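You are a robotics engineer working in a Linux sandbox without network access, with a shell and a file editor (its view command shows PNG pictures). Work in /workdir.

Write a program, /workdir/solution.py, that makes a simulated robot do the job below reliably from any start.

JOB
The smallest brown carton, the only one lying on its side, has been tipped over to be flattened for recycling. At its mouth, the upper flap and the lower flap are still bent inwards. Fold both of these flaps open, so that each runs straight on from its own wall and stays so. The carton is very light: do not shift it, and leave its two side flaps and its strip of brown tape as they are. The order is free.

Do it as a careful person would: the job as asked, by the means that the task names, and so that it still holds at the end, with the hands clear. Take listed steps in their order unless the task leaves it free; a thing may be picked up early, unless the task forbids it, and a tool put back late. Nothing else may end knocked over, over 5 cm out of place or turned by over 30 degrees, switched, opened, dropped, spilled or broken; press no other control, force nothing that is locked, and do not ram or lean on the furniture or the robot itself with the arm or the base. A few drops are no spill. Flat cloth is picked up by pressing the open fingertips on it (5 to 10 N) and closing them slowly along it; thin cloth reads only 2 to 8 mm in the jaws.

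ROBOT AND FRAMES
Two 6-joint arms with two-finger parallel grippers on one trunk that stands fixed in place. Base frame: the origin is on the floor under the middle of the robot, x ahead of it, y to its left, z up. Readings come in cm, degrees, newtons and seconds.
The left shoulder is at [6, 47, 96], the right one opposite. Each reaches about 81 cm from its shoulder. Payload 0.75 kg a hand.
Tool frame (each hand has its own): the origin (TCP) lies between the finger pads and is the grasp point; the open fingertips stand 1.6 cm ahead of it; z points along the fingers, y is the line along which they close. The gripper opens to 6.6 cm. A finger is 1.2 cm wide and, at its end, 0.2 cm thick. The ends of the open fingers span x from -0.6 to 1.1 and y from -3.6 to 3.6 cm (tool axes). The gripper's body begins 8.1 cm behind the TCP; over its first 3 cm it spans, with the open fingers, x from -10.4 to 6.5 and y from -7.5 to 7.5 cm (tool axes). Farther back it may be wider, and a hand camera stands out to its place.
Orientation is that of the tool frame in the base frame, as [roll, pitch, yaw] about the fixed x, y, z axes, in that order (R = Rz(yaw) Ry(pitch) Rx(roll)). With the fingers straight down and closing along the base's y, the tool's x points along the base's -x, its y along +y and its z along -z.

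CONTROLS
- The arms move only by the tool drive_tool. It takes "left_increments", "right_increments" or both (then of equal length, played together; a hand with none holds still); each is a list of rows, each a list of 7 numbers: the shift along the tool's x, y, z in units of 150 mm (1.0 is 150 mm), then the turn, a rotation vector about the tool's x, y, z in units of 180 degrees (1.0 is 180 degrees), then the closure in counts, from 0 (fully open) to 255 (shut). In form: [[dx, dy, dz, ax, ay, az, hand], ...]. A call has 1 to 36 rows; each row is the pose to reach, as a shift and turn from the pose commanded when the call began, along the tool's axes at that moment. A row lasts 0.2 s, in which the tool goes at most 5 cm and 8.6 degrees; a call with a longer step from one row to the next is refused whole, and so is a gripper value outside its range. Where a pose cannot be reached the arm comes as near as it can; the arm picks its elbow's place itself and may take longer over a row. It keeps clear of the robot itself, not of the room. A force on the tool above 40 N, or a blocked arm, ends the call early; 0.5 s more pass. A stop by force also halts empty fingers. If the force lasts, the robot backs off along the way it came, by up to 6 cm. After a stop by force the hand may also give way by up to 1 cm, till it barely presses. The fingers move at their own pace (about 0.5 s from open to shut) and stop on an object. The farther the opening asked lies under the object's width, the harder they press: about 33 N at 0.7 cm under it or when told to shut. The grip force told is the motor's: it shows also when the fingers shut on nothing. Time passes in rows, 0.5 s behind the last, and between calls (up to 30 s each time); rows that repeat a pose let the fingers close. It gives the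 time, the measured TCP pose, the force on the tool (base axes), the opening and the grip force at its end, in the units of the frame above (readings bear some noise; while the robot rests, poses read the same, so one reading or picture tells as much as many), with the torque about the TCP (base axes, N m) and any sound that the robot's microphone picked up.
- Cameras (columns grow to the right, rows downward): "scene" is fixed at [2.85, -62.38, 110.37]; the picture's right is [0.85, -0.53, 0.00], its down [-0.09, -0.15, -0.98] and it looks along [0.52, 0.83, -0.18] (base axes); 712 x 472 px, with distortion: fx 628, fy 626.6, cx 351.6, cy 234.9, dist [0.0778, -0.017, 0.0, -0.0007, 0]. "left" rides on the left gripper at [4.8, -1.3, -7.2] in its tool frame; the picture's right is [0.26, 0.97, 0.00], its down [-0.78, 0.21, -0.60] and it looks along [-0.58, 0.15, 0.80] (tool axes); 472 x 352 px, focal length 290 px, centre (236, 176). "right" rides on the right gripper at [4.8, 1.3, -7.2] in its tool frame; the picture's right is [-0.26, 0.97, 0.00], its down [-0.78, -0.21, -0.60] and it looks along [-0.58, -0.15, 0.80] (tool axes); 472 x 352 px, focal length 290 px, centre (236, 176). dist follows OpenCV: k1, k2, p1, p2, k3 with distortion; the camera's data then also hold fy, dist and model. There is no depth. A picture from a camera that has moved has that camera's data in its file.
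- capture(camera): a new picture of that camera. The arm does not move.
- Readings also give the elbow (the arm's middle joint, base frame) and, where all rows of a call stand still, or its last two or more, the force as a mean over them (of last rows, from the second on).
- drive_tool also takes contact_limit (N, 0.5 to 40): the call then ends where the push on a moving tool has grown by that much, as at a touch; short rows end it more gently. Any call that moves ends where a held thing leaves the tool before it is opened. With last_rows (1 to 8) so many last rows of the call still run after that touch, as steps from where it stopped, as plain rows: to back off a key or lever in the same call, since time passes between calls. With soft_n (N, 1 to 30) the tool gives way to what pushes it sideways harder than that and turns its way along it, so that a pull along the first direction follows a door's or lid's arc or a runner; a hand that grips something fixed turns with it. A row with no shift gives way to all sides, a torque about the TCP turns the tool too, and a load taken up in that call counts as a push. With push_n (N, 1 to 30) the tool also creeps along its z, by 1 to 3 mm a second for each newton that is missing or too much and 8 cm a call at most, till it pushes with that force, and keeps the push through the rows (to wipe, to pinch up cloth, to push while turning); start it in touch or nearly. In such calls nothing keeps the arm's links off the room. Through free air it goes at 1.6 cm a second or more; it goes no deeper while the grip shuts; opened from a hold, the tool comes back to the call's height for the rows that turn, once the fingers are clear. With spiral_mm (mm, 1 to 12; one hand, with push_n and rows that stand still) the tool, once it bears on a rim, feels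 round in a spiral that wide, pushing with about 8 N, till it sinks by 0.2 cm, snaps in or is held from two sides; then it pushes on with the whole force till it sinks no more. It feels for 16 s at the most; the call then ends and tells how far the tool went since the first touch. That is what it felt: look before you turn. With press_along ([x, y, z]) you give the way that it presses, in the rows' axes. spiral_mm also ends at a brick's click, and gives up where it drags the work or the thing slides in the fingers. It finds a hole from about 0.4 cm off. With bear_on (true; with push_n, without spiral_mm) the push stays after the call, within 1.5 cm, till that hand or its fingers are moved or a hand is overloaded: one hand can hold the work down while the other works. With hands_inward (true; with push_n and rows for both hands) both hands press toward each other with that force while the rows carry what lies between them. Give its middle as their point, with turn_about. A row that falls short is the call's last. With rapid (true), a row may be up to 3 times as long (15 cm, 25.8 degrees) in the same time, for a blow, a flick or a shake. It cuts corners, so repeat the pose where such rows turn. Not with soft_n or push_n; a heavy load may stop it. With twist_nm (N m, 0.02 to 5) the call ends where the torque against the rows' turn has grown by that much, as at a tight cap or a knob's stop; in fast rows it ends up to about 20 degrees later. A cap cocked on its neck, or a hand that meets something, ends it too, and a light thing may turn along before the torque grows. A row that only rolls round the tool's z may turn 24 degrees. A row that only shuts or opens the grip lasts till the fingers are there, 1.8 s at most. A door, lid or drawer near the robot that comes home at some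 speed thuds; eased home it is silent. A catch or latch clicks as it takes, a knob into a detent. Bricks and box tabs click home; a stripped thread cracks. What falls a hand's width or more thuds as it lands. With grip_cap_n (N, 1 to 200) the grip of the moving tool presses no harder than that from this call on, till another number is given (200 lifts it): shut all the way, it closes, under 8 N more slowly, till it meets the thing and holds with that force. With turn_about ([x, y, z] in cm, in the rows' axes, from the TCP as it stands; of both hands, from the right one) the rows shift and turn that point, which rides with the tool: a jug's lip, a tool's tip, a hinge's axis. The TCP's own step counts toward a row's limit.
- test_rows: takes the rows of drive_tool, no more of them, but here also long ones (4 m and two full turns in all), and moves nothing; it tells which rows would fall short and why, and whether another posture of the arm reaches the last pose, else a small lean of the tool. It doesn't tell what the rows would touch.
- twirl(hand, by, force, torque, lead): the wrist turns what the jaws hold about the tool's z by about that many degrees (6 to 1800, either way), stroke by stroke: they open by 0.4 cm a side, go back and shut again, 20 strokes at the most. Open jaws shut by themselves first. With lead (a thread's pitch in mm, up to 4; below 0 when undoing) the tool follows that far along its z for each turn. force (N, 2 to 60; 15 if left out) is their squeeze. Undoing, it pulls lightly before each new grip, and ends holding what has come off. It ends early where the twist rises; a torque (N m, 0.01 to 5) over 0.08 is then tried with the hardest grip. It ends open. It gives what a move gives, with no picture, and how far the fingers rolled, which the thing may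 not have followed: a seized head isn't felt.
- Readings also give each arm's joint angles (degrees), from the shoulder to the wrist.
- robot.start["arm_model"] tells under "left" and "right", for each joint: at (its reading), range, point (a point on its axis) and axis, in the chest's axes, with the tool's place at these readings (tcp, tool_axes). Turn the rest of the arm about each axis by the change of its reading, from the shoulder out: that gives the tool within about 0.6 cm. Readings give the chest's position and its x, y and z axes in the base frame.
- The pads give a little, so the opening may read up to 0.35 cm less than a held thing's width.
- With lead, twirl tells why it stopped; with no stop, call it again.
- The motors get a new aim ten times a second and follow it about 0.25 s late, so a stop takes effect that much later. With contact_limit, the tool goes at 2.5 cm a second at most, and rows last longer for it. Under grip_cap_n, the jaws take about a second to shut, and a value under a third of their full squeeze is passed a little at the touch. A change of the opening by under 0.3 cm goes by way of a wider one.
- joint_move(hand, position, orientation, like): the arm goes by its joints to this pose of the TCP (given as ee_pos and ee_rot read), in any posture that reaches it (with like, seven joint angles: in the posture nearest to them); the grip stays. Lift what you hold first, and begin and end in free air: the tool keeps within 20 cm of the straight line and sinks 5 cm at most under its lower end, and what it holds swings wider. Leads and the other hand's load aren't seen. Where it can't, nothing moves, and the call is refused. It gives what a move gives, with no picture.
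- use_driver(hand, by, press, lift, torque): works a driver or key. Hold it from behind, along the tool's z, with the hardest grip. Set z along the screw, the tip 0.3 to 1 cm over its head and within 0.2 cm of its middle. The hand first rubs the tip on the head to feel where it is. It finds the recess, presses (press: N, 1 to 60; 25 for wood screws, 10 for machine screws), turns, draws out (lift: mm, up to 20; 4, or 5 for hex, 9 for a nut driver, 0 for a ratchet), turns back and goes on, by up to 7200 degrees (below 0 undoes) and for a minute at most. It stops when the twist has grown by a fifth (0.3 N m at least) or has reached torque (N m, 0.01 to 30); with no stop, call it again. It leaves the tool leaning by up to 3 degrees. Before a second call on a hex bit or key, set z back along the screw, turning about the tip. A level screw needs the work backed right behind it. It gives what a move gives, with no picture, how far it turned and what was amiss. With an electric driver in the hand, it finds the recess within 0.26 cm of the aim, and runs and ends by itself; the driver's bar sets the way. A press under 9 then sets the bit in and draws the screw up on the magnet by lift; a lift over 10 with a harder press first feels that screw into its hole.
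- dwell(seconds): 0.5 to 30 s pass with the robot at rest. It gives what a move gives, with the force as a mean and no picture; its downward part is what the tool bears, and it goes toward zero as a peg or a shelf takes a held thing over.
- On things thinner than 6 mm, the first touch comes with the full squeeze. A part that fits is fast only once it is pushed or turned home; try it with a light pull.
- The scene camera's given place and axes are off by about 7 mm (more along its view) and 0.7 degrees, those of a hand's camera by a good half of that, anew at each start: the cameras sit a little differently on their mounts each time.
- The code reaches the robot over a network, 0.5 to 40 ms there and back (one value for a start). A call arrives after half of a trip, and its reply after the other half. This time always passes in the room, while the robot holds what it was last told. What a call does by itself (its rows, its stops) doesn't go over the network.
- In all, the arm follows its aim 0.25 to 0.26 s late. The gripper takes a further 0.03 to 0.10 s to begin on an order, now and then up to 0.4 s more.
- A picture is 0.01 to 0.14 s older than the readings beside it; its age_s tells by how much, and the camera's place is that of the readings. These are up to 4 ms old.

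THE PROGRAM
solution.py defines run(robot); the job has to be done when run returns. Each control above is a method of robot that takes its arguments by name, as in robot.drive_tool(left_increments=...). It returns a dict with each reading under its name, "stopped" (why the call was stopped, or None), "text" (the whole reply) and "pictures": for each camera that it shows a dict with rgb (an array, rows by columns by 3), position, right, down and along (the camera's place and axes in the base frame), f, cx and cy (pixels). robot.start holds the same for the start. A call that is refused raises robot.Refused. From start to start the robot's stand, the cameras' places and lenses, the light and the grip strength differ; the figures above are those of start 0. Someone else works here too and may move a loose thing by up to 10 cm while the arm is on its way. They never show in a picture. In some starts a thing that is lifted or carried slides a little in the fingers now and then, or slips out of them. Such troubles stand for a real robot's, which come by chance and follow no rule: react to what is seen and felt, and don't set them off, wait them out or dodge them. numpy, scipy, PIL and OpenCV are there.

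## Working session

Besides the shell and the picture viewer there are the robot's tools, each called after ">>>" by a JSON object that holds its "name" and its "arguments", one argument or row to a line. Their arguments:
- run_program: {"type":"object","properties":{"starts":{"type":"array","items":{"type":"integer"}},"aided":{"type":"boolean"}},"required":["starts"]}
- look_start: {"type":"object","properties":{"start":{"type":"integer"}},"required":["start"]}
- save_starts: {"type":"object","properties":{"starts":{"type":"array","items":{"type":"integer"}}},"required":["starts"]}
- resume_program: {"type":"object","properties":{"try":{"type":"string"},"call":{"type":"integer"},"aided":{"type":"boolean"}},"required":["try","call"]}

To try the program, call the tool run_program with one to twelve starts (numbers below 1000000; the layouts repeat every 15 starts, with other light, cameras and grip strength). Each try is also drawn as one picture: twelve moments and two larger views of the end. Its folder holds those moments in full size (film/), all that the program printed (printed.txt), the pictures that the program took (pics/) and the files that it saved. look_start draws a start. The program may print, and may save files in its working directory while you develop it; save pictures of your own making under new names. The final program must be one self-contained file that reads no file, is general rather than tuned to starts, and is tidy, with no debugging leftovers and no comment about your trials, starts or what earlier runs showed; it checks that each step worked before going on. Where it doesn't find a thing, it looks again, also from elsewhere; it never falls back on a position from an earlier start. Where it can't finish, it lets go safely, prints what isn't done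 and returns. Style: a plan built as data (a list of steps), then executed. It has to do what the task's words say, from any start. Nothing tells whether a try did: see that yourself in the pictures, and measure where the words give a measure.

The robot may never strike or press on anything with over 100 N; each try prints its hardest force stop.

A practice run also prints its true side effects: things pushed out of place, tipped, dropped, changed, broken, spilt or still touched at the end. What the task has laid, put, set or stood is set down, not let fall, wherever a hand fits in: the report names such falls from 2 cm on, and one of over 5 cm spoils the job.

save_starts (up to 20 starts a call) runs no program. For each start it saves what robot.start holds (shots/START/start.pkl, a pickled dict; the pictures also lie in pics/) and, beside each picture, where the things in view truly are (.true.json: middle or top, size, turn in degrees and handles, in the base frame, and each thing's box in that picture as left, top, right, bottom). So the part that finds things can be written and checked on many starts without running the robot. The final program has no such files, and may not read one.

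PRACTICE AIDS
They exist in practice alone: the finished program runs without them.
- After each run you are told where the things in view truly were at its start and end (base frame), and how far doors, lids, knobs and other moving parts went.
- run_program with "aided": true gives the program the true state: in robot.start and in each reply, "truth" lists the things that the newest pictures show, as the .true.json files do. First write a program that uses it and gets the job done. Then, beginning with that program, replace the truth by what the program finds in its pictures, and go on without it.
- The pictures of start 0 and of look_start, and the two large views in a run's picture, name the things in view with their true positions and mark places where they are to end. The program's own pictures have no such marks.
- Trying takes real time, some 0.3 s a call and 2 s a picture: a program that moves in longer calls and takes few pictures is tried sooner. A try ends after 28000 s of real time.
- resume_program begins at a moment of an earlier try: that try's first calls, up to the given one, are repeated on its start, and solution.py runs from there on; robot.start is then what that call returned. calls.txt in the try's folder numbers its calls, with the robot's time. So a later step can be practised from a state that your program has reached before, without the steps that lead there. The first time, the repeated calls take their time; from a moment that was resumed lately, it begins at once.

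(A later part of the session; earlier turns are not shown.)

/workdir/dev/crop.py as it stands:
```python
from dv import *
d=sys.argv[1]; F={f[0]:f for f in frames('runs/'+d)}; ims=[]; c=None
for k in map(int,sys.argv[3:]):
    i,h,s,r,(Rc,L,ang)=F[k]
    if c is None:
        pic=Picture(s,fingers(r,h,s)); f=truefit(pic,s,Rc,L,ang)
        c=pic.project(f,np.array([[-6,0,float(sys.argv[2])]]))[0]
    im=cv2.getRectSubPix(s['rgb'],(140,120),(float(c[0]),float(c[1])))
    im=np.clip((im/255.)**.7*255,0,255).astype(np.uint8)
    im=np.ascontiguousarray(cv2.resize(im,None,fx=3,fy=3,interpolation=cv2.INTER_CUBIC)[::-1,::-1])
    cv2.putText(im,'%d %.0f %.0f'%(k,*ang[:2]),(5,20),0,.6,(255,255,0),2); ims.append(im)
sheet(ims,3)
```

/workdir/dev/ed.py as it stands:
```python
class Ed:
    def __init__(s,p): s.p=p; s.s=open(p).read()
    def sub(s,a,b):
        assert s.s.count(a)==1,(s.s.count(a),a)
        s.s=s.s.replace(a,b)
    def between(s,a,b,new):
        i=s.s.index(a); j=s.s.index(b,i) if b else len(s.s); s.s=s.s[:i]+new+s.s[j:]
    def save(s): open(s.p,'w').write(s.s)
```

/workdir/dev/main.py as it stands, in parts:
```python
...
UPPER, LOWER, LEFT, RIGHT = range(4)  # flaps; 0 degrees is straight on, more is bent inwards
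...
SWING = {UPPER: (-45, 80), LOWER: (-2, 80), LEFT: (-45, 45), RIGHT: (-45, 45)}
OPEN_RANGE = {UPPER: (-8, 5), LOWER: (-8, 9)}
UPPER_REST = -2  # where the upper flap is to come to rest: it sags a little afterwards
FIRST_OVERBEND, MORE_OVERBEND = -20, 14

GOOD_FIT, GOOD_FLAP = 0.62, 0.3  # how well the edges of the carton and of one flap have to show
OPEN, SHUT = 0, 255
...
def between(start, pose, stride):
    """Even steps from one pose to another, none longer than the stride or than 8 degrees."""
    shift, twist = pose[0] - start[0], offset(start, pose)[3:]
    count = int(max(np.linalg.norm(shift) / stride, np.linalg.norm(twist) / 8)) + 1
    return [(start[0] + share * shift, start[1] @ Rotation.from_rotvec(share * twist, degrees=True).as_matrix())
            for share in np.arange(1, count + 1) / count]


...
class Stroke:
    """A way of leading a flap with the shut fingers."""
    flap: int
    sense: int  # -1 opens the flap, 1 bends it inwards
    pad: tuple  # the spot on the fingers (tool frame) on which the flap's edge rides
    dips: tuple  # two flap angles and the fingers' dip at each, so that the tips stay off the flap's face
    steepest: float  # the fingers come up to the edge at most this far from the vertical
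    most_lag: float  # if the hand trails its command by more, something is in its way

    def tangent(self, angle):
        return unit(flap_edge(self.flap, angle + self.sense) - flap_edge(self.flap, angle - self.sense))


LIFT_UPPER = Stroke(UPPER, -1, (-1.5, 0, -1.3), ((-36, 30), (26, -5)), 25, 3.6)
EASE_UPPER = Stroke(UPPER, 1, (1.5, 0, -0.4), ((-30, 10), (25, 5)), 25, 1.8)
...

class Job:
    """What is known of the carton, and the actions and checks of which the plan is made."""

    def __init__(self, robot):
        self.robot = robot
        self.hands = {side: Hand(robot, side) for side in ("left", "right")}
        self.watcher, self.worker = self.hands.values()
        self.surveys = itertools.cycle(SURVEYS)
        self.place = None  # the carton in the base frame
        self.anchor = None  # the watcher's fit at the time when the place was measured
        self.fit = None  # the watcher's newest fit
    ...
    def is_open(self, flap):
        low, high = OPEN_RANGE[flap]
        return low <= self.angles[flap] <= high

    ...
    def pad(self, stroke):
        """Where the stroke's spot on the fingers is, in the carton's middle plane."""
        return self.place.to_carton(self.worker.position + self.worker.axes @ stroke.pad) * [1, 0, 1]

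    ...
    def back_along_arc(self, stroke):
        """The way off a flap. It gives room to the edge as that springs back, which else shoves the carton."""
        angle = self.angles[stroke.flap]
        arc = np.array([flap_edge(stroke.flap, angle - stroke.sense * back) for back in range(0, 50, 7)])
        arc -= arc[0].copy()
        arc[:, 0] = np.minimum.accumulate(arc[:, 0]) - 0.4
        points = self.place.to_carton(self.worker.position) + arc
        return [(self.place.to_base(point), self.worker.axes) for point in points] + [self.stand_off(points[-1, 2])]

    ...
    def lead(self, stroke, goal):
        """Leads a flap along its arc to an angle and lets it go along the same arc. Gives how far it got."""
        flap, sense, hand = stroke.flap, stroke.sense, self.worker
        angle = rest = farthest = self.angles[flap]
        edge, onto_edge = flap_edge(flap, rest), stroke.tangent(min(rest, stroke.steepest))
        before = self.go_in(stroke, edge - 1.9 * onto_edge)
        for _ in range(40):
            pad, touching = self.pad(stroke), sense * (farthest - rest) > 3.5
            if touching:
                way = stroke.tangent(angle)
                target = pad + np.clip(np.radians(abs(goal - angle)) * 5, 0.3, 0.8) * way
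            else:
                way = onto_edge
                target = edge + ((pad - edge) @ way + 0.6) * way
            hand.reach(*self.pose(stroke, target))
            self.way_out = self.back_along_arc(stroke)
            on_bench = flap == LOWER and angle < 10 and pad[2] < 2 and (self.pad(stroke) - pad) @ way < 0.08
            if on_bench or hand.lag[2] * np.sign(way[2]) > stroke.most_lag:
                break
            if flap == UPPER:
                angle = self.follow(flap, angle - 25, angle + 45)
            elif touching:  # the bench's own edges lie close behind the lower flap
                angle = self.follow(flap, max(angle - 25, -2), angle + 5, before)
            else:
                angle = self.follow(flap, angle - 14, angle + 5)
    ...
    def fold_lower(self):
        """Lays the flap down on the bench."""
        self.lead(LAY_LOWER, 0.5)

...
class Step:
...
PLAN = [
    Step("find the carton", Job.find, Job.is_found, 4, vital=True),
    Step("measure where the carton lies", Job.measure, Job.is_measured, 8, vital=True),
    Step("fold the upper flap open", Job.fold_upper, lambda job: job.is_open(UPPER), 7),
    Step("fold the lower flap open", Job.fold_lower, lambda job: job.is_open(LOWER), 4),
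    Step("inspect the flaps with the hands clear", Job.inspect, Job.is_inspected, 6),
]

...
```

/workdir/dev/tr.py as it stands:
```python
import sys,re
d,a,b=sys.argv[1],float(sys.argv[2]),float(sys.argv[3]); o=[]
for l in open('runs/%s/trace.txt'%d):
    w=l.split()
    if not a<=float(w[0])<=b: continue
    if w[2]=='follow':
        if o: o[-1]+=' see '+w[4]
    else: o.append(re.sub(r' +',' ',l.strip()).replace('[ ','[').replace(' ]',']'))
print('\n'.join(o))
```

```bash
cd /workdir && python3 dev/tr.py 017_start3 70 88; echo; python3 dev/tr.py 017_start4 68 81;echo; python3 dev/tr.py 017_start6 91 108; echo;  python3 dev/tr.py 017_start8 68 85
```

```text
71.3 44 r [-11.5 -0.7 11.6] lag [-0.1 0.2 -0.6] [-2. 43.1] [0. 0.3 0.]
73.9 45 r [-2.7 -0.6 7.7] lag [0.1 0.1 -0.4] [-0.3 43.1] [0.2 0.3 0.1]
74.8 45 r [-2.9 -0.4 7.1] lag [0. 0. -0.6] [4.2 43.1] [0.3 0.4 0.1] see 42
75.8 46 r [-3.1 -0.5 6.6] lag [-0.2 -0. -0.4] [5.8 43.1] [0.2 0.3 0.] see 42
76.8 47 r [-3.5 -0.3 6.6] lag [-0.4 -0.2 -0.7] [5.8 42.1] [0.2 0.3 0.] see 42
77.8 48 r [-3.9 -0.4 6.2] lag [-0.4 -0.3 -0.7] [5.9 37.8] [0.2 0.3 0.] see 37
78.7 49 r [-4.3 -0.6 5.7] lag [-0.4 -0.2 -0.9] [6.1 32.7] [0.2 0.3 0.] see 34
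79.7 50 r [-4.8 -0.6 5.] lag [-0.4 -0.2 -0.9] [6.2 26.] [0.2 0.3 0.] see 25
80.7 51 r [-5.3 -0.7 4.] lag [-0.2 -0.1 -0.6] [6.3 16.5] [0.2 0.3 0.] see 17
81.7 52 r [-5.5 -0.6 3.1] lag [-0.1 -0. -0.6] [6.4 4.7] [0.2 0.3 0.] see 7
82.8 53 r [-5.6 -0.3 2.7] lag [-0.1 -0.3 -0.8] [6.7 -0.1] [0.3 0.3 0.] see 6
83.8 54 r [-5.8 -0.1 2.6] lag [-0.3 -0.6 -1.3] [7.3 -0.] [0.6 0.2 0.1]
87.3 54 r [-12.6 -0.5 8.6] lag [-0.1 0.3 1.5] [9.3 6.7] [1. 0. 0.] see 11
87.3 55 fold_lower t 87.3 seen [-1. 11.] true [9.3 6.7 -12. -20.2] shift [1. 0. 0.] tip 1.0

69.2 44 r [-11.6 -0.4 11.2] lag [-0.1 0.3 -0.4] [0.8 43.1] [0. -0.1 0.]
71.8 45 r [-2.7 0. 7.4] lag [0. -0. -0.3] [0.8 43.1] [0. -0.1 0.]
72.7 45 r [-2.7 0.1 7.1] lag [-0.2 -0.2 -0.5] [0.8 43.1] [0. -0.1 0.] see 42
73.6 46 r [-3. 0.2 6.7] lag [-0.3 -0.4 -0.7] [0.8 43.1] [0. -0.1 0.] see 42
74.6 47 r [-3.3 0. 6.3] lag [-0.4 -0.4 -0.7] [0.8 43.1] [0. -0.1 0.] see 42
75.5 48 r [-3.7 -0.1 5.9] lag [-0.4 -0.4 -0.7] [1. 38.4] [0. -0.1 0.] see 37
76.5 49 r [-4.1 -0. 5.3] lag [-0.5 -0.3 -0.8] [1.1 32.3] [0. -0.1 0.] see 31
77.4 50 r [-4.5 -0. 4.4] lag [-0.4 -0.3 -0.6] [1.3 24.2] [0. -0.1 0.] see 21
78.4 51 r [-5. -0.2 3.6] lag [-0.2 -0.2 -0.6] [1.4 14.7] [0. -0.1 0.] see 16
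79.6 52 r [-5.2 -0.2 2.6] lag [-0.2 -0. -0.4] [1.6 3.4] [0. -0.1 0.] see 4
80.3 53 r [-4.9 -0.2 -0.2] lag [0.1 0.1 0.2] [3.5 -33.6] [2.4 -0.2 1.7] see None
80.3 54 fold_lower t 80.3 seen [-1. 4.] true [3.5 -33.6 -12.4 -19.7] shift [2.4 -0.2 1.7] tip 2.9

91.9 63 r [-12. -0.6 11.2] lag [-0. 0.2 -0.3] [-3. 43.] [0.2 0.1 0.]
94.5 64 r [-3.2 -0.5 7.5] lag [0.2 -0. -0.3] [-3. 43.] [0.2 0.1 0.]
95.4 64 r [-3.2 -0.6 6.9] lag [-0. 0. -0.3] [-3. 43.] [0.2 0.1 0.] see 40
96.3 65 r [-3.4 -0.4 6.8] lag [-0.3 -0.1 -0.6] [-3. 43.] [0.2 0.1 0.] see 39
97.3 66 r [-3.7 -0.5 6.4] lag [-0.4 -0.1 -0.7] [-3. 43.] [0.2 0.1 0.] see 39
98.2 67 r [-4.1 -0.4 5.9] lag [-0.3 -0.2 -0.6] [-3. 41.5] [0.2 0.1 0.] see 39
99.2 68 r [-4.5 -0.5 5.7] lag [-0.4 -0.3 -0.8] [-2.9 38.3] [0.2 0.1 0.] see 38
100.2 69 r [-4.8 -0.6 5.1] lag [-0.4 -0.3 -0.8] [-2.8 33.] [0.2 0.1 0.] see 30
101.3 70 r [-5.2 -0.7 4.3] lag [-0.4 -0.1 -0.7] [-2.7 24.6] [0.2 0.1 0.] see 20
102.4 71 r [-5.7 -0.5 3.2] lag [-0.1 -0.1 -0.5] [-2.6 13.9] [0.2 0.1 0.] see 11
103.3 72 r [-5.8 -0.5 2.4] lag [-0.1 -0.2 -0.5] [-2.5 4.8] [0.2 0.1 0.] see 8
104.3 73 r [-5.8 -0.4 1.8] lag [-0.2 -0.3 -0.7] [-2.4 0.] [0.3 0.1 0.1] see 0.0
107.7 74 r [-12.3 -0.7 8.4] lag [-0.2 0.3 1.6] [-2.1 2.9] [0.7 0.1 0.] see 2
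107.7 75 fold_lower t 107.7 seen [-3. 2.] true [-2.1 2.9 -12.2 -19.9] shift [0.7 0.1 0.] tip 0.7

68.3 41 r [-11.3 0.2 11.1] lag [-0.2 0.2 -0.3] [0.9 43.1] [0.1 0. 0.]
70.9 42 r [-2.5 0.3 7.5] lag [0. -0. -0.4] [5.7 43.1] [0.1 0. 0.]
71.8 42 r [-2.5 0.3 6.9] lag [-0.1 0. -0.5] [10. 43.1] [0.1 0. 0.] see 41
72.8 43 r [-2.8 0.5 6.7] lag [-0.3 -0.2 -0.6] [10. 43.1] [0.1 0. 0.] see 46
73.8 44 r [-3.3 0.4 6.3] lag [-0.3 -0.3 -0.7] [10.2 43.1] [0.1 0. 0.] see 43
74.8 45 r [-3.5 0.3 5.8] lag [-0.4 -0.3 -0.7] [10.2 41.5] [0.1 0. 0.] see 41
75.8 46 r [-4. 0.2 5.3] lag [-0.4 -0.2 -0.6] [10.3 36.7] [0.1 0. 0.] see 34
76.8 47 r [-4.4 0.3 4.7] lag [-0.4 -0.1 -0.7] [10.4 30.3] [0.1 0. 0.] see 30
77.8 48 r [-4.7 0.4 4.] lag [-0.4 -0.2 -0.7] [10.5 24.5] [0.1 0. 0.] see 24
78.8 49 r [-5.1 0. 2.9] lag [-0.3 0.1 -0.4] [10.7 12.2] [0.1 0. 0.] see 12
79.8 50 r [-5.5 0.6 2.3] lag [-0.1 -0.2 -0.6] [10.8 0.1] [0.1 0. 0.] see 3
80.7 51 r [-5.7 0.8 2.1] lag [-0.2 -0.4 -1.] [15.4 -0.2] [0.4 -0.2 0.1]
84.0 51 r [-11.8 0.3 8.] lag [-0.1 0.4 1.8] [15.5 6.7] [0.5 -0.2 0.] see 2
84.0 52 fold_lower t 84.0 seen [4. 2.] true [15.5 6.7 -9.9 -22.3] shift [0.5 -0.2 0.] tip 0.5
```

```bash
cd /workdir && cat > /tmp/p.py <<'E'
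import sys; sys.path.insert(0,'dev')
from ed import Ed
e=Ed('dev/main.py')
e.sub("OPEN_RANGE = {UPPER: (-8, 5), LOWER: (-8, 9)}","OPEN_RANGE = {UPPER: (-8, 5), LOWER: (-8, 12)}")
e.sub("FIRST_OVERBEND, MORE_OVERBEND = -20, 14\n","FIRST_OVERBEND, MORE_OVERBEND = -20, 14\nLOWER_GOAL = 4  # the soft arm dips as it turns upwards, which lays the flap quite flat\n")
e.sub("""    most_lag: float  # if""","""    lever: float  # how far from the crease the fingers bear at the end of the stroke
    room: float  # how far the fingers draw back as they begin to let go
    most_lag: float  # if""")
e.between("LIFT_UPPER = Stroke","\n\nclass Job","""LIFT_UPPER = Stroke(UPPER, -1, (-1.5, 0, -1.3), ((-36, 30), (26, -5)), steepest=25, lever=5, room=0.4, most_lag=3.6)
EASE_UPPER = Stroke(UPPER, 1, (1.5, 0, -0.4), ((-30, 10), (25, 5)), steepest=25, lever=5, room=0.4, most_lag=1.8)
LAY_LOWER = Stroke(LOWER, -1, (1.8, 0, -2.3), ((0, 45), (30, 30)), steepest=30, lever=2.2, room=0, most_lag=1.8)
""")
e.sub("np.minimum.accumulate(arc[:, 0]) - 0.4","np.minimum.accumulate(arc[:, 0]) - stroke.room")
e.sub("np.radians(abs(goal - angle)) * 5,","np.radians(abs(goal - angle)) * stroke.lever,")
e.sub("angle < 10 and pad[2] < 2 and","angle < 12 and pad[2] < 2.5 and")
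e.sub("self.lead(LAY_LOWER, 0.5)","self.lead(LAY_LOWER, LOWER_GOAL)")
e.sub("""    Step("fold the upper flap open", Job.fold_upper, lambda job: job.is_open(UPPER), 7),
    Step("fold the lower flap open", Job.fold_lower, lambda job: job.is_open(LOWER), 4),
""","""    Step("fold the lower flap open", Job.fold_lower, lambda job: job.is_open(LOWER), 4),
    Step("fold the upper flap open", Job.fold_upper, lambda job: job.is_open(UPPER), 7),
""")
e.save()
E
python3 /tmp/p.py && cat > dev/inj.py <<'E'
def inject(spy,hook):
    del PLAN[3:]
E
cat dev/main.py dev/wrap.py dev/inj.py > solution.py
```

```text
(no output)
```

>>> {"name": "run_program", "arguments": {
  "starts": [3,4,6,8],
  "aided": true
}}

```text
start 3: the program ran to its end; ended at 35 s after 35 calls; force stops 0; side effects: none; picture: runs/018_start3/film.png
truly, at the start (base frame, cm): small carton top front flap middle [50.8, -4.6, 74.5], turned to 43.2 degrees (shut 90.0, open 0.0); small carton top back flap middle [51.3, -4.7, 89.1], turned to 56.5 degrees (shut 90.0, open 0.0); small carton top right flap middle [49.5, -12.7, 82.0], turned to -19.6 degrees (shut 90.0, open 0.0); small carton top left flap middle [49.7, 3.0, 82.0], turned to -12.7 degrees (shut 90.0, open 0.0); small carton end panel middle [59.5, -4.8, 92.0], turned to 0.0 degrees (shut 0.0, open 88.0); small carton tape middle [60.7, -4.8, 92.6], turned -91.0 degrees; small carton side panel middle [59.4, -11.7, 82.1], turned to -0.0 degrees (shut 0.0, open 88.0); small carton tape length middle [64.1, -4.9, 92.2], turned to 23.3 degrees (shut 0.0, open 165.0); small carton far side panel middle [59.7, 2.1, 82.1], turned to -0.0 degrees (shut 0.0, open 88.0); small carton bottom right flap middle [66.2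, -8.4, 82.1], turned to 90.0 degrees (shut 90.0, open 0.0); small carton middle [59.6, -4.8, 72.2], turned -91.0 degrees; small carton bottom front flap middle [65.9, -4.9, 75.6], turned to 90.2 degrees (shut 90.0, open 0.0)
truly, at the end (base frame, cm): small carton top front flap middle [49.9, -4.6, 72.5], turned to 6.7 degrees (shut 90.0, open 0.0); small carton top back flap middle [51.3, -4.7, 89.1], turned to 56.6 degrees (shut 90.0, open 0.0); small carton top right flap middle [49.5, -12.7, 82.0], turned to -19.6 degrees (shut 90.0, open 0.0); small carton top left flap middle [49.7, 3.0, 82.0], turned to -12.7 degrees (shut 90.0, open 0.0); small carton side panel middle [59.4, -11.7, 82.1], turned to 0.0 degrees (shut 0.0, open 88.0); small carton middle [59.6, -4.8, 72.2], turned -91.0 degrees; small carton far side panel middle [59.7, 2.1, 82.1], turned to -0.0 degrees (shut 0.0, open 88.0); small carton end panel middle [59.5, -4.8, 92.0], turned to 0.0 degrees (shut 0.0, open 88.0); small carton tape middle [60.7, -4.8, 92.6], turned -91.0 degrees; small carton bottom right flap middle [66.2, -8.4, 82.1], turned to 90.0 degrees (shut 90.0, open 0.0); small carton bottom front flap middle [65.9, -4.9, 75.6], turned to 90.2 degrees (shut 90.0, open 0.0); small carton tape length middle [66.4, -4.9, 79.2], turned to -0.0 degrees (shut 0.0, open 165.0); small carton tape length middle [66.4, -4.9, 82.1], turned to 0.0 degrees (shut 0.0, open 165.0); small carton bottom left flap middle [66.3, -1.4, 82.1], turned to 90.0 degrees (shut 90.0, open 0.0); small carton tape length middle [64.1, -4.9, 92.2], turned to 23.3 degrees (shut 0.0, open 165.0); small carton bottom back flap middle [65.9, -4.9, 88.6], turned to 89.7 degrees (shut 90.0, open 0.0)
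truly, parts that move: small carton top front flap turns from 90 (shut) to 0 (open) degrees: 43.2 at the start, 0.2 to 43.2 on the way, 6.7 at the end; small carton top back flap turns from 90 (shut) to 0 (open) degrees: 56.5 at the start, 56.5 to 56.6 on the way, 56.6 at the end; small carton top right flap turns from 90 (shut) to 0 (open) degrees: -19.6 at the start, -19.6 to -19.6 on the way, -19.6 at the end; small carton top left flap turns from 90 (shut) to 0 (open) degrees: -12.7 at the start, -12.7 to -12.7 on the way, -12.7 at the end; small carton end panel turns from 0 (shut) to 88 (open) degrees: 0 at the start, 0 to 0 on the way, 0 at the end; small carton side panel turns from 0 (shut) to 88 (open) degrees: -0 at the start, -0 to -0 on the way, 0 at the end; small carton tape length turns from 0 (shut) to 165 (open) degrees: 23.3 at the start, 23.3 to 23.3 on the way, 23.3 at the end; small carton far side panel turns from 0 (shut) to 88 (open) degrees: -0 at the start, -0 to -0 on the way, -0 at the end
measure t 15.0 [-0.19 -0.26  0.11] -0.1
fold_lower t 35.4 seen [56.  7.] true [ 56.6   6.7 -12.7 -19.6] shift [0. 0. 0.] tip 0.0
Done: the upper flap is 56 and the lower flap 7 degrees off straight.

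start 4: the program ran to its end; ended at 35 s after 35 calls; force stops 0; side effects: none; picture: runs/018_start4/film.png
truly, at the start (base frame, cm): small carton top front flap middle [45.8, -4.7, 74.5], turned to 43.2 degrees (shut 90.0, open 0.0); small carton top back flap middle [46.3, -4.7, 89.1], turned to 56.5 degrees (shut 90.0, open 0.0); small carton top left flap middle [44.7, 3.0, 82.0], turned to -12.7 degrees (shut 90.0, open 0.0); small carton end panel middle [54.5, -4.8, 92.0], turned to 0.0 degrees (shut 0.0, open 88.0); small carton tape middle [55.7, -4.8, 92.6], turned -91.0 degrees; small carton far side panel middle [54.7, 2.1, 82.1], turned to -0.0 degrees (shut 0.0, open 88.0); small carton tape length middle [59.1, -4.9, 92.2], turned to 23.3 degrees (shut 0.0, open 165.0); small carton top right flap middle [44.5, -12.7, 82.0], turned to -19.6 degrees (shut 90.0, open 0.0); small carton side panel middle [54.4, -11.7, 82.1], turned to -0.0 degrees (shut 0.0, open 88.0); small carton middle [54.6, -4.8, 72.2], turned -91.0 degrees; small carton bottom front flap middle [60.9, -4.9, 75.6], turned to 90.2 degrees (shut 90.0, open 0.0)
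truly, at the end (base frame, cm): small carton top front flap middle [44.9, -4.6, 72.5], turned to 6.7 degrees (shut 90.0, open 0.0); small carton top back flap middle [46.3, -4.7, 89.1], turned to 56.6 degrees (shut 90.0, open 0.0); small carton top left flap middle [44.7, 3.0, 82.0], turned to -12.7 degrees (shut 90.0, open 0.0); small carton top right flap middle [44.5, -12.7, 82.0], turned to -19.6 degrees (shut 90.0, open 0.0); small carton side panel middle [54.4, -11.7, 82.1], turned to 0.0 degrees (shut 0.0, open 88.0); small carton far side panel middle [54.7, 2.1, 82.1], turned to -0.0 degrees (shut 0.0, open 88.0); small carton middle [54.6, -4.8, 72.2], turned -91.0 degrees; small carton end panel middle [54.5, -4.8, 92.0], turned to 0.0 degrees (shut 0.0, open 88.0); small carton tape middle [55.7, -4.8, 92.6], turned -91.0 degrees; small carton bottom front flap middle [60.9, -4.9, 75.6], turned to 90.2 degrees (shut 90.0, open 0.0); small carton tape length middle [61.4, -4.9, 79.2], turned to -0.0 degrees (shut 0.0, open 165.0); small carton bottom right flap middle [61.2, -8.4, 82.1], turned to 90.0 degrees (shut 90.0, open 0.0); small carton bottom left flap middle [61.3, -1.4, 82.1], turned to 90.0 degrees (shut 90.0, open 0.0); small carton tape length middle [59.1, -4.9, 92.2], turned to 23.3 degrees (shut 0.0, open 165.0)
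truly, parts that move: small carton top front flap turns from 90 (shut) to 0 (open) degrees: 43.2 at the start, 1.1 to 43.2 on the way, 6.7 at the end; small carton top back flap turns from 90 (shut) to 0 (open) degrees: 56.5 at the start, 56.5 to 56.6 on the way, 56.6 at the end; small carton top left flap turns from 90 (shut) to 0 (open) degrees: -12.7 at the start, -12.7 to -12.7 on the way, -12.7 at the end; small carton end panel turns from 0 (shut) to 88 (open) degrees: 0 at the start, 0 to 0 on the way, 0 at the end; small carton far side panel turns from 0 (shut) to 88 (open) degrees: -0 at the start, -0 to -0 on the way, -0 at the end; small carton tape length turns from 0 (shut) to 165 (open) degrees: 23.3 at the start, 23.3 to 23.3 on the way, 23.3 at the end; small carton top right flap turns from 90 (shut) to 0 (open) degrees: -19.6 at the start, -19.6 to -19.6 on the way, -19.6 at the end; small carton side panel turns from 0 (shut) to 88 (open) degrees: -0 at the start, -0 to -0 on the way, 0 at the end
measure t 14.7 [-0.04 -0.11 -0.12] -0.0
fold_lower t 34.6 seen [56.  8.] true [ 56.6   6.7 -12.7 -19.6] shift [0. 0. 0.] tip 0.0
Done: the upper flap is 56 and the lower flap 8 degrees off straight.

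start 6: the program ran to its end; ended at 106 s after 88 calls; force stops 0; side effects: none; picture: runs/018_start6/film.png
truly, at the start (base frame, cm): small carton top front flap middle [50.8, -4.6, 74.5], turned to 43.2 degrees (shut 90.0, open 0.0); small carton top back flap middle [51.3, -4.7, 89.1], turned to 56.5 degrees (shut 90.0, open 0.0); small carton top left flap middle [49.7, 3.0, 82.0], turned to -12.7 degrees (shut 90.0, open 0.0); small carton top right flap middle [49.5, -12.7, 82.0], turned to -19.6 degrees (shut 90.0, open 0.0); small carton end panel middle [59.5, -4.8, 92.0], turned to 0.0 degrees (shut 0.0, open 88.0); small carton tape middle [60.7, -4.8, 92.6], turned -91.0 degrees; small carton far side panel middle [59.7, 2.1, 82.1], turned to -0.0 degrees (shut 0.0, open 88.0); small carton tape length middle [64.1, -4.9, 92.2], turned to 23.3 degrees (shut 0.0, open 165.0); small carton side panel middle [59.4, -11.7, 82.1], turned to -0.0 degrees (shut 0.0, open 88.0); small carton middle [59.6, -4.8, 72.2], turned -91.0 degrees
truly, at the end (base frame, cm): small carton top front flap middle [50.1, -4.6, 73.3], turned to 20.4 degrees (shut 90.0, open 0.0); small carton top back flap middle [51.3, -4.7, 89.1], turned to 56.6 degrees (shut 90.0, open 0.0); small carton top right flap middle [49.5, -12.7, 82.0], turned to -19.6 degrees (shut 90.0, open 0.0); small carton top left flap middle [49.7, 3.0, 82.0], turned to -12.7 degrees (shut 90.0, open 0.0); small carton far side panel middle [59.7, 2.1, 82.1], turned to -0.0 degrees (shut 0.0, open 88.0); small carton side panel middle [59.4, -11.7, 82.1], turned to 0.0 degrees (shut 0.0, open 88.0); small carton end panel middle [59.5, -4.8, 92.0], turned to 0.0 degrees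 (shut 0.0, open 88.0); small carton tape middle [60.7, -4.8, 92.6], turned -91.0 degrees; small carton tape length middle [64.1, -4.9, 92.2], turned to 23.3 degrees (shut 0.0, open 165.0); small carton middle [59.6, -4.8, 72.2], turned -91.0 degrees
truly, parts that move: small carton top front flap turns from 90 (shut) to 0 (open) degrees: 43.2 at the start, 20.4 to 43.2 on the way, 20.4 at the end; small carton top back flap turns from 90 (shut) to 0 (open) degrees: 56.5 at the start, 56.5 to 56.6 on the way, 56.6 at the end; small carton top left flap turns from 90 (shut) to 0 (open) degrees: -12.7 at the start, -12.7 to -12.7 on the way, -12.7 at the end; small carton top right flap turns from 90 (shut) to 0 (open) degrees: -19.6 at the start, -19.6 to -19.6 on the way, -19.6 at the end; small carton end panel turns from 0 (shut) to 88 (open) degrees: 0 at the start, 0 to 0 on the way, 0 at the end; small carton far side panel turns from 0 (shut) to 88 (open) degrees: -0 at the start, -0 to -0 on the way, -0 at the end; small carton tape length turns from 0 (shut) to 165 (open) degrees: 23.3 at the start, 23.3 to 23.3 on the way, 23.3 at the end; small carton side panel turns from 0 (shut) to 88 (open) degrees: -0 at the start, -0 to -0 on the way, 0 at the end
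measure t 15.2 [-0.29 -0.52  0.01] -1.0
fold_lower t 29.0 seen [55. 25.] true [ 56.6  26.7 -12.7 -19.6] shift [0. 0. 0.] tip 0.0
Could not fold the lower flap open: the flap is lost from sight.
measure t 40.0 [-0.39 -0.51  0.04] -1.5
fold_lower t 51.3 seen [56. 10.] true [ 56.6  23.8 -12.7 -19.6] shift [0. 0. 0.] tip 0.0
Could not fold the lower flap open: the flap is lost from sight.
measure t 62.1 [-0.34 -0.52  0.05] -1.4
fold_lower t 73.4 seen [56. 10.] true [ 56.6  22.7 -12.7 -19.6] shift [0. 0. 0.] tip 0.0
Could not fold the lower flap open: the flap is lost from sight.
measure t 84.2 [-0.27 -0.57  0.06] -1.3
fold_lower t 95.6 seen [56.  9.] true [ 56.6  21.  -12.7 -19.6] shift [0. 0. 0.] tip 0.0
Could not fold the lower flap open: the flap is lost from sight.
measure t 106.5 [-0.28 -0.58  0.08] -1.3
Not done: fold the lower flap open.

start 8: the program ran to its end; ended at 44 s after 42 calls; force stops 0; side effects: none; picture: runs/018_start8/film.png
truly, at the start (base frame, cm): small carton top front flap middle [45.8, 0.4, 74.5], turned to 43.2 degrees (shut 90.0, open 0.0); small carton top back flap middle [46.3, 0.3, 89.1], turned to 56.5 degrees (shut 90.0, open 0.0); small carton top left flap middle [44.7, 8.0, 82.0], turned to -12.7 degrees (shut 90.0, open 0.0); small carton end panel middle [54.5, 0.2, 92.0], turned to 0.0 degrees (shut 0.0, open 88.0); small carton top right flap middle [44.5, -7.7, 82.0], turned to -19.6 degrees (shut 90.0, open 0.0); small carton far side panel middle [54.7, 7.1, 82.1], turned to -0.0 degrees (shut 0.0, open 88.0); small carton tape length middle [59.1, 0.1, 92.2], turned to 23.3 degrees (shut 0.0, open 165.0); small carton side panel middle [54.4, -6.7, 82.1], turned to -0.0 degrees (shut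 0.0, open 88.0); small carton middle [54.6, 0.2, 72.2], turned -91.0 degrees
truly, at the end (base frame, cm): small carton top front flap middle [44.9, 0.4, 72.9], turned to 12.8 degrees (shut 90.0, open 0.0); small carton top back flap middle [46.3, 0.3, 89.1], turned to 56.6 degrees (shut 90.0, open 0.0); small carton top right flap middle [44.5, -7.7, 82.0], turned to -19.6 degrees (shut 90.0, open 0.0); small carton top left flap middle [44.7, 8.0, 82.0], turned to -12.7 degrees (shut 90.0, open 0.0); small carton side panel middle [54.4, -6.7, 82.1], turned to 0.0 degrees (shut 0.0, open 88.0); small carton middle [54.6, 0.2, 72.2], turned -91.0 degrees; small carton far side panel middle [54.7, 7.1, 82.1], turned to -0.0 degrees (shut 0.0, open 88.0); small carton end panel middle [54.5, 0.2, 92.0], turned to 0.0 degrees (shut 0.0, open 88.0); small carton tape middle [55.7, 0.2, 92.6], turned -91.0 degrees; small carton bottom front flap middle [60.9, 0.1, 75.6], turned to 90.2 degrees (shut 90.0, open 0.0); small carton bottom right flap middle [61.2, -3.4, 82.1], turned to 90.0 degrees (shut 90.0, open 0.0); small carton tape length middle [61.4, 0.1, 79.2], turned to 0.0 degrees (shut 0.0, open 165.0); small carton tape length middle [61.4, 0.1, 82.1], turned to -0.0 degrees (shut 0.0, open 165.0); small carton bottom left flap middle [61.3, 3.6, 82.1], turned to 90.0 degrees (shut 90.0, open 0.0); small carton tape length middle [59.1, 0.1, 92.2], turned to 23.3 degrees (shut 0.0, open 165.0); small carton bottom back flap middle [60.9, 0.1, 88.6], turned to 89.7 degrees (shut 90.0, open 0.0)
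truly, parts that move: small carton top front flap turns from 90 (shut) to 0 (open) degrees: 43.2 at the start, 12.8 to 43.2 on the way, 12.8 at the end; small carton top back flap turns from 90 (shut) to 0 (open) degrees: 56.5 at the start, 56.5 to 56.6 on the way, 56.6 at the end; small carton top left flap turns from 90 (shut) to 0 (open) degrees: -12.7 at the start, -12.7 to -12.7 on the way, -12.7 at the end; small carton end panel turns from 0 (shut) to 88 (open) degrees: 0 at the start, 0 to 0 on the way, 0 at the end; small carton top right flap turns from 90 (shut) to 0 (open) degrees: -19.6 at the start, -19.6 to -19.6 on the way, -19.6 at the end; small carton far side panel turns from 0 (shut) to 88 (open) degrees: -0 at the start, -0 to -0 on the way, -0 at the end; small carton tape length turns from 0 (shut) to 165 (open) degrees: 23.3 at the start, 23.3 to 23.3 on the way, 23.3 at the end; small carton side panel turns from 0 (shut) to 88 (open) degrees: -0 at the start, -0 to -0 on the way, 0 at the end
measure t 15.1 [ 0.08  0.28 -0.15] -0.7
fold_lower t 33.9 seen [55. 17.] true [ 56.6  16.4 -12.7 -19.6] shift [0. 0. 0.] tip 0.0
fold_lower t 44.3 seen [55.  5.] true [ 56.6  12.8 -12.7 -19.6] shift [0. 0. 0.] tip 0.0
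Done: the upper flap is 55 and the lower flap 5 degrees off straight.
```

```bash
cd /workdir && python3 dev/tr.py 018_start6 17 52 | cut -c1-110; echo; python3 dev/tr.py 018_start8 17 45 | cut -c1-110; echo; python3 dev/tr.py 018_start3 17 45 | cut -c1-110; cat dev/dv.py
```

```text
20.3 3 r [-11.7 -0.5 11.6] lag [-0.1 0.2 -0.5] [56.5 43.2] [0. 0. 0.]
23.3 4 r [-1.6 -0.5 7.] lag [0.1 -0. -0.4] [56.5 43.2] [0. 0. 0.]
24.2 4 r [-1.6 -0.5 6.2] lag [-0. 0.1 -0.3] [56.5 43.2] [0. 0. 0.] see 41
25.1 5 r [-1.7 -0.5 6.] lag [-0.4 0. -0.5] [56.5 43.2] [0. 0. 0.] see 41
26.1 6 r [-2.1 -0.2 5.8] lag [-0.4 -0.3 -0.8] [56.5 43.2] [0. 0. 0.] see 41
27.0 7 r [-2.3 -0.4 5.3] lag [-0.5 -0.3 -0.9] [56.5 41.6] [0. 0. 0.] see 27
28.0 8 r [-2.6 -0.5 4.5] lag [-0.4 -0.3 -0.8] [56.6 33.7] [0. 0. 0.] see 25
29.0 9 r [-3. -0.5 3.8] lag [-0.4 -0.3 -0.8] [56.6 26.7] [0. 0. 0.] see None
29.0 10 fold_lower t 29.0 seen [55. 25.] true [56.6 26.7 -12.7 -19.6] shift [0. 0. 0.] tip 0.0
32.9 10 r [-11.6 -0.7 8.6] lag [-0.2 0.4 1.4] [56.6 23.8] [0. 0. 0.]
33.6 10 l [-20.7 22.3 23.8] lag [-0.1 0.1 0.6] [56.6 23.8] [0. 0. 0.]
34.7 11 search q 0.77 eye [-25.77 26.09 29.89] dang [-0.72 0.08 -0.52 4.14]
38.9 11 r [-22.4 -20.9 23.5] lag [0.1 -0.1 0.8] [56.6 23.8] [0. 0. 0.]
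40.0 12 search q 0.77 eye [-26.71 -24.65 29.1] dang [-0.7 1.12 1.71 -0.7]
40.0 12 sight left [-0.22 0.22 -0.18] yaw 0.3
40.0 12 sight right [-0.55 -0.9 0.27] yaw -4.1
40.0 12 measure t 40.0 [-0.39 -0.51 0.04] -1.5
45.0 12 r [-11.8 -0.3 10.4] lag [-0.1 0.1 -0.4] [56.6 23.8] [0. 0. 0.]
47.8 13 r [-3. -0.5 5.3] lag [0. 0. -0.4] [56.6 23.8] [0. 0. 0.]
48.7 13 r [-3. -0.4 4.9] lag [0. -0. -0.5] [56.6 23.8] [0. 0. 0.] see 24
49.6 14 r [-3.1 -0.5 4.2] lag [-0.1 0.1 -0.5] [56.6 23.8] [0. 0. 0.] see 24
50.6 15 r [-3.4 -0.3 3.8] lag [-0.2 -0. -0.6] [56.6 23.8] [0. 0. 0.] see 10
51.3 16 r [-3.4 -0.3 3.7] lag [-0.3 -0.1 -0.8] [56.6 23.8] [0. 0. 0.] see None
51.3 17 fold_lower t 51.3 seen [56. 10.] true [56.6 23.8 -12.7 -19.6] shift [0. 0. 0.] tip 0.0

20.2 3 r [-11.3 0. 11.3] lag [-0.1 0.4 -0.3] [56.5 43.2] [0. 0. 0.]
23.2 4 r [-1.2 0.2 6.8] lag [0. 0.1 -0.4] [56.5 43.2] [0. 0. 0.]
24.1 4 r [-1.1 0.3 6.1] lag [-0.1 0.1 -0.4] [56.5 43.2] [0. 0. 0.] see 45
25.1 5 r [-1.3 0.5 5.9] lag [-0.4 -0.1 -0.6] [56.5 43.2] [0. 0. 0.] see 45
26.1 6 r [-1.7 0.5 5.6] lag [-0.4 -0.3 -0.7] [56.5 43.2] [0. 0. 0.] see 46
27.1 7 r [-2. 0.2 4.9] lag [-0.3 -0.2 -0.6] [56.5 40.8] [0. 0. 0.] see 40
28.1 8 r [-2.4 0. 4.1] lag [-0.3 0.1 -0.3] [56.6 32.6] [0. 0. 0.] see 31
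29.1 9 r [-2.8 0.2 3.3] lag [-0.2 0.2 -0.2] [56.6 25.1] [0. 0. 0.] see 21
30.1 10 r [-2.9 0.6 3.2] lag [-0.4 -0. -0.7] [56.6 23.1] [0. 0. 0.] see 3
33.9 11 r [-11.1 -0. 8.1] lag [-0.3 0.5 1.7] [56.6 16.4] [0. 0. 0.] see 17
33.9 12 fold_lower t 33.9 seen [55. 17.] true [56.6 16.4 -12.7 -19.6] shift [0. 0. 0.] tip 0.0
34.8 12 r [-11.2 -0.1 8.2] lag [-0.2 0.5 1.7] [56.6 16.4] [0. 0. 0.]
37.5 13 r [-2.9 0.3 4.5] lag [-0.1 -0. -0.4] [56.6 16.4] [0. 0. 0.]
38.5 13 r [-3. 0.4 3.9] lag [-0.1 -0.1 -0.4] [56.6 16.4] [0. 0. 0.] see 17
39.5 14 r [-3. 0.3 3.4] lag [-0.3 -0.1 -0.5] [56.6 16.4] [0. 0. 0.] see 17
40.5 15 r [-3.4 0.4 3.] lag [-0.3 -0.1 -0.6] [56.6 16.4] [0. 0. 0.] see 4
44.3 16 r [-11.2 -0. 8.1] lag [-0.2 0.4 1.8] [56.6 12.8] [0. 0. 0.] see 5
44.3 17 fold_lower t 44.3 seen [55. 5.] true [56.6 12.8 -12.7 -19.6] shift [0. 0. 0.] tip 0.0

20.1 3 r [-11.6 -0.4 11.8] lag [-0.1 0.1 -0.5] [56.5 43.2] [0. 0. 0.]
23.1 4 r [-1.5 -0.2 7.2] lag [0.1 -0. -0.5] [56.5 43.2] [0. 0. 0.]
24.0 4 r [-1.5 -0.2 6.5] lag [0.1 -0. -0.5] [56.5 43.2] [0. 0. 0.] see 43
25.0 5 r [-1.5 -0.3 6.] lag [-0.1 0. -0.5] [56.5 43.2] [0. 0. 0.] see 43
26.1 6 r [-1.9 0. 5.9] lag [-0.3 -0.2 -0.8] [56.5 42.9] [0. 0. 0.] see 43
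27.1 7 r [-2.1 -0.2 5.4] lag [-0.3 -0.3 -0.8] [56.6 37.8] [0. 0. 0.] see 38
28.1 8 r [-2.5 -0.3 4.8] lag [-0.4 -0.3 -0.9] [56.6 31.7] [0. 0. 0.] see 31
29.0 9 r [-2.9 -0.2 4.2] lag [-0.4 -0.3 -0.9] [56.6 25.] [0. 0. 0.] see 26
30.0 10 r [-3.3 -0.2 3.4] lag [-0.4 -0.3 -0.9] [56.6 15.2] [0. 0. 0.] see 15
30.8 11 r [-3.4 -0.3 3.] lag [-0.3 -0.3 -0.8] [56.6 4.4] [0. 0. 0.] see 6
31.6 12 r [-3.4 -0.2 2.8] lag [-0.3 -0.4 -0.9] [56.6 0.2] [0. 0. 0.] see 3
35.4 13 r [-11.5 -0.6 8.8] lag [-0.1 0.3 1.4] [56.6 6.7] [0. 0. 0.] see 7
35.4 14 fold_lower t 35.4 seen [56. 7.] true [56.6 6.7 -12.7 -19.6] shift [0. 0. 0.] tip 0.0
import sys; sys.path.insert(0,'dev')
from main import *
import pickle,glob
np.set_printoptions(precision=2,suppress=True,linewidth=200)
def truth(r,prev=None):
    T={t['name'].replace('small carton','').strip():t for t in r['truth']}
    T={**(prev or {}),**T}
    return T
def tpose(T):
    U=np.array(T['top back flap']['pivot']);L=np.array(T['top front flap']['pivot'])
    y=np.array(T['top left flap']['pivot'])-T['top right flap']['pivot']
    y=unit(unit(y)+unit(np.array(T['top front flap']['axis'],float)))
    z=np.array([0,0,1.]); x=unit(np.cross(y,z))
    return np.array([x,np.cross(z,x),z]).T,L,np.array([T['top %s flap'%k]['now'] for k in('back','front','left','right')])
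def frames(d):
    T=None
    for i,r in enumerate(pickle.load(open(d+'/log.pkl','rb'))):
        T=truth(r,T)
        for h,s in r['pictures'].items():
            if h!='scene': yield i,h,s,r,tpose(T)
def tool(r,h): return np.array(r[h+'_ee_pos']),turn('xyz',r[h+'_ee_rot'])
def fingers(r,h,s):
    p,R=tool(r,h); A=np.array([s['right'],s['down'],s['along']]).T; w=r[h+'_width']/2
    out=[]
    for sg in(1,-1):
        P=np.array([[x,sg*(w+y),z] for xs,ys,z in(((-.9,1.4),(-.4,.6),2.0),((-2.6,3.0),(-.4,3.0),-4.5)) for x in xs for y in ys])
        out.append((P@R.T+p-s['position'])@A)
    return out
def draw(pic,s,fit,z=3,crop=True):
    im=np.clip((s['rgb']/255.)**.7*255*(0.7+.3*pic.free[...,None]),0,255).astype(np.uint8)
    im=cv2.resize(im,None,fx=z,fy=z,interpolation=cv2.INTER_CUBIC)
    P,W,_=outline(fit.angles,.8); px,n,seen,st=pic.profiles(fit,P,W,np.arange(-1,1.1))
    for p,k,q in zip(px,seen,st.max(1)):
        if k: cv2.circle(im,tuple(int(v) for v in (p+.5)*z),1+(z>2),(0,255,0) if q>.3 else (255,0,0),-1)
    if crop:
        c=((px.min(0)+px.max(0))/2*z); im=cv2.getRectSubPix(im,(270*z,270*z),(float(c[0]),float(c[1])))
    return np.ascontiguousarray(im[::-1,::-1])
def sheet(ims,cols,out='pics/m.png'):
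    while len(ims)%cols: ims.append(np.zeros_like(ims[0]))
    cv2.imwrite(out,np.vstack([np.hstack(ims[i:i+cols]) for i in range(0,len(ims),cols)])[...,::-1])
def truefit(pic,s,Rc,L,ang):
    best=None
    for a in(-4,0,4):
        for b in (-4,0,4):
            E=turn('xy',[a,b])
            f=pic.refine(Fit(E@pic.axes.T@Rc,E@pic.axes.T@(L-s['position']),ang),(14,12,9,6),())
            if best is None or f.quality>best.quality: best=f
    return pic.refine(best,(6,4,3,3))
if __name__=='__main__':
    ims=[]
    for d in sorted(glob.glob('runs/009*')):
        F=list(frames(d))
        for i,h,s,r,(Rc,L,ang) in F[:3]+F[-2:]:
            pic=Picture(s,fingers(r,h,s)); f=truefit(pic,s,Rc,L,ang)
            A=Rc@f.rot.T; E=A@pic.axes.T; p,R=tool(r,h); eye=L+Rc@f.eye
            print(d[-2:],i,h,'q %.2f'%f.quality,'ang',f.angles-ang,'eye',eye-s['position'],'tcp',eye+E@(p-s['position'])-p,'rot',Rotation.from_matrix(E).as_rotvec(degrees=True))
            if d.endswith('t7') and i!=1: ims.append(draw(pic,s,f))
    sheet(ims,2)
```

```bash
cd /workdir && python3 dev/crop.py 018_start6 2 4 8 9 10 15 16 && cp pics/m.png pics/m6.png && python3 dev/crop.py 018_start8 2 4 10 11 12 16 17
```

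```text
(no output)
```

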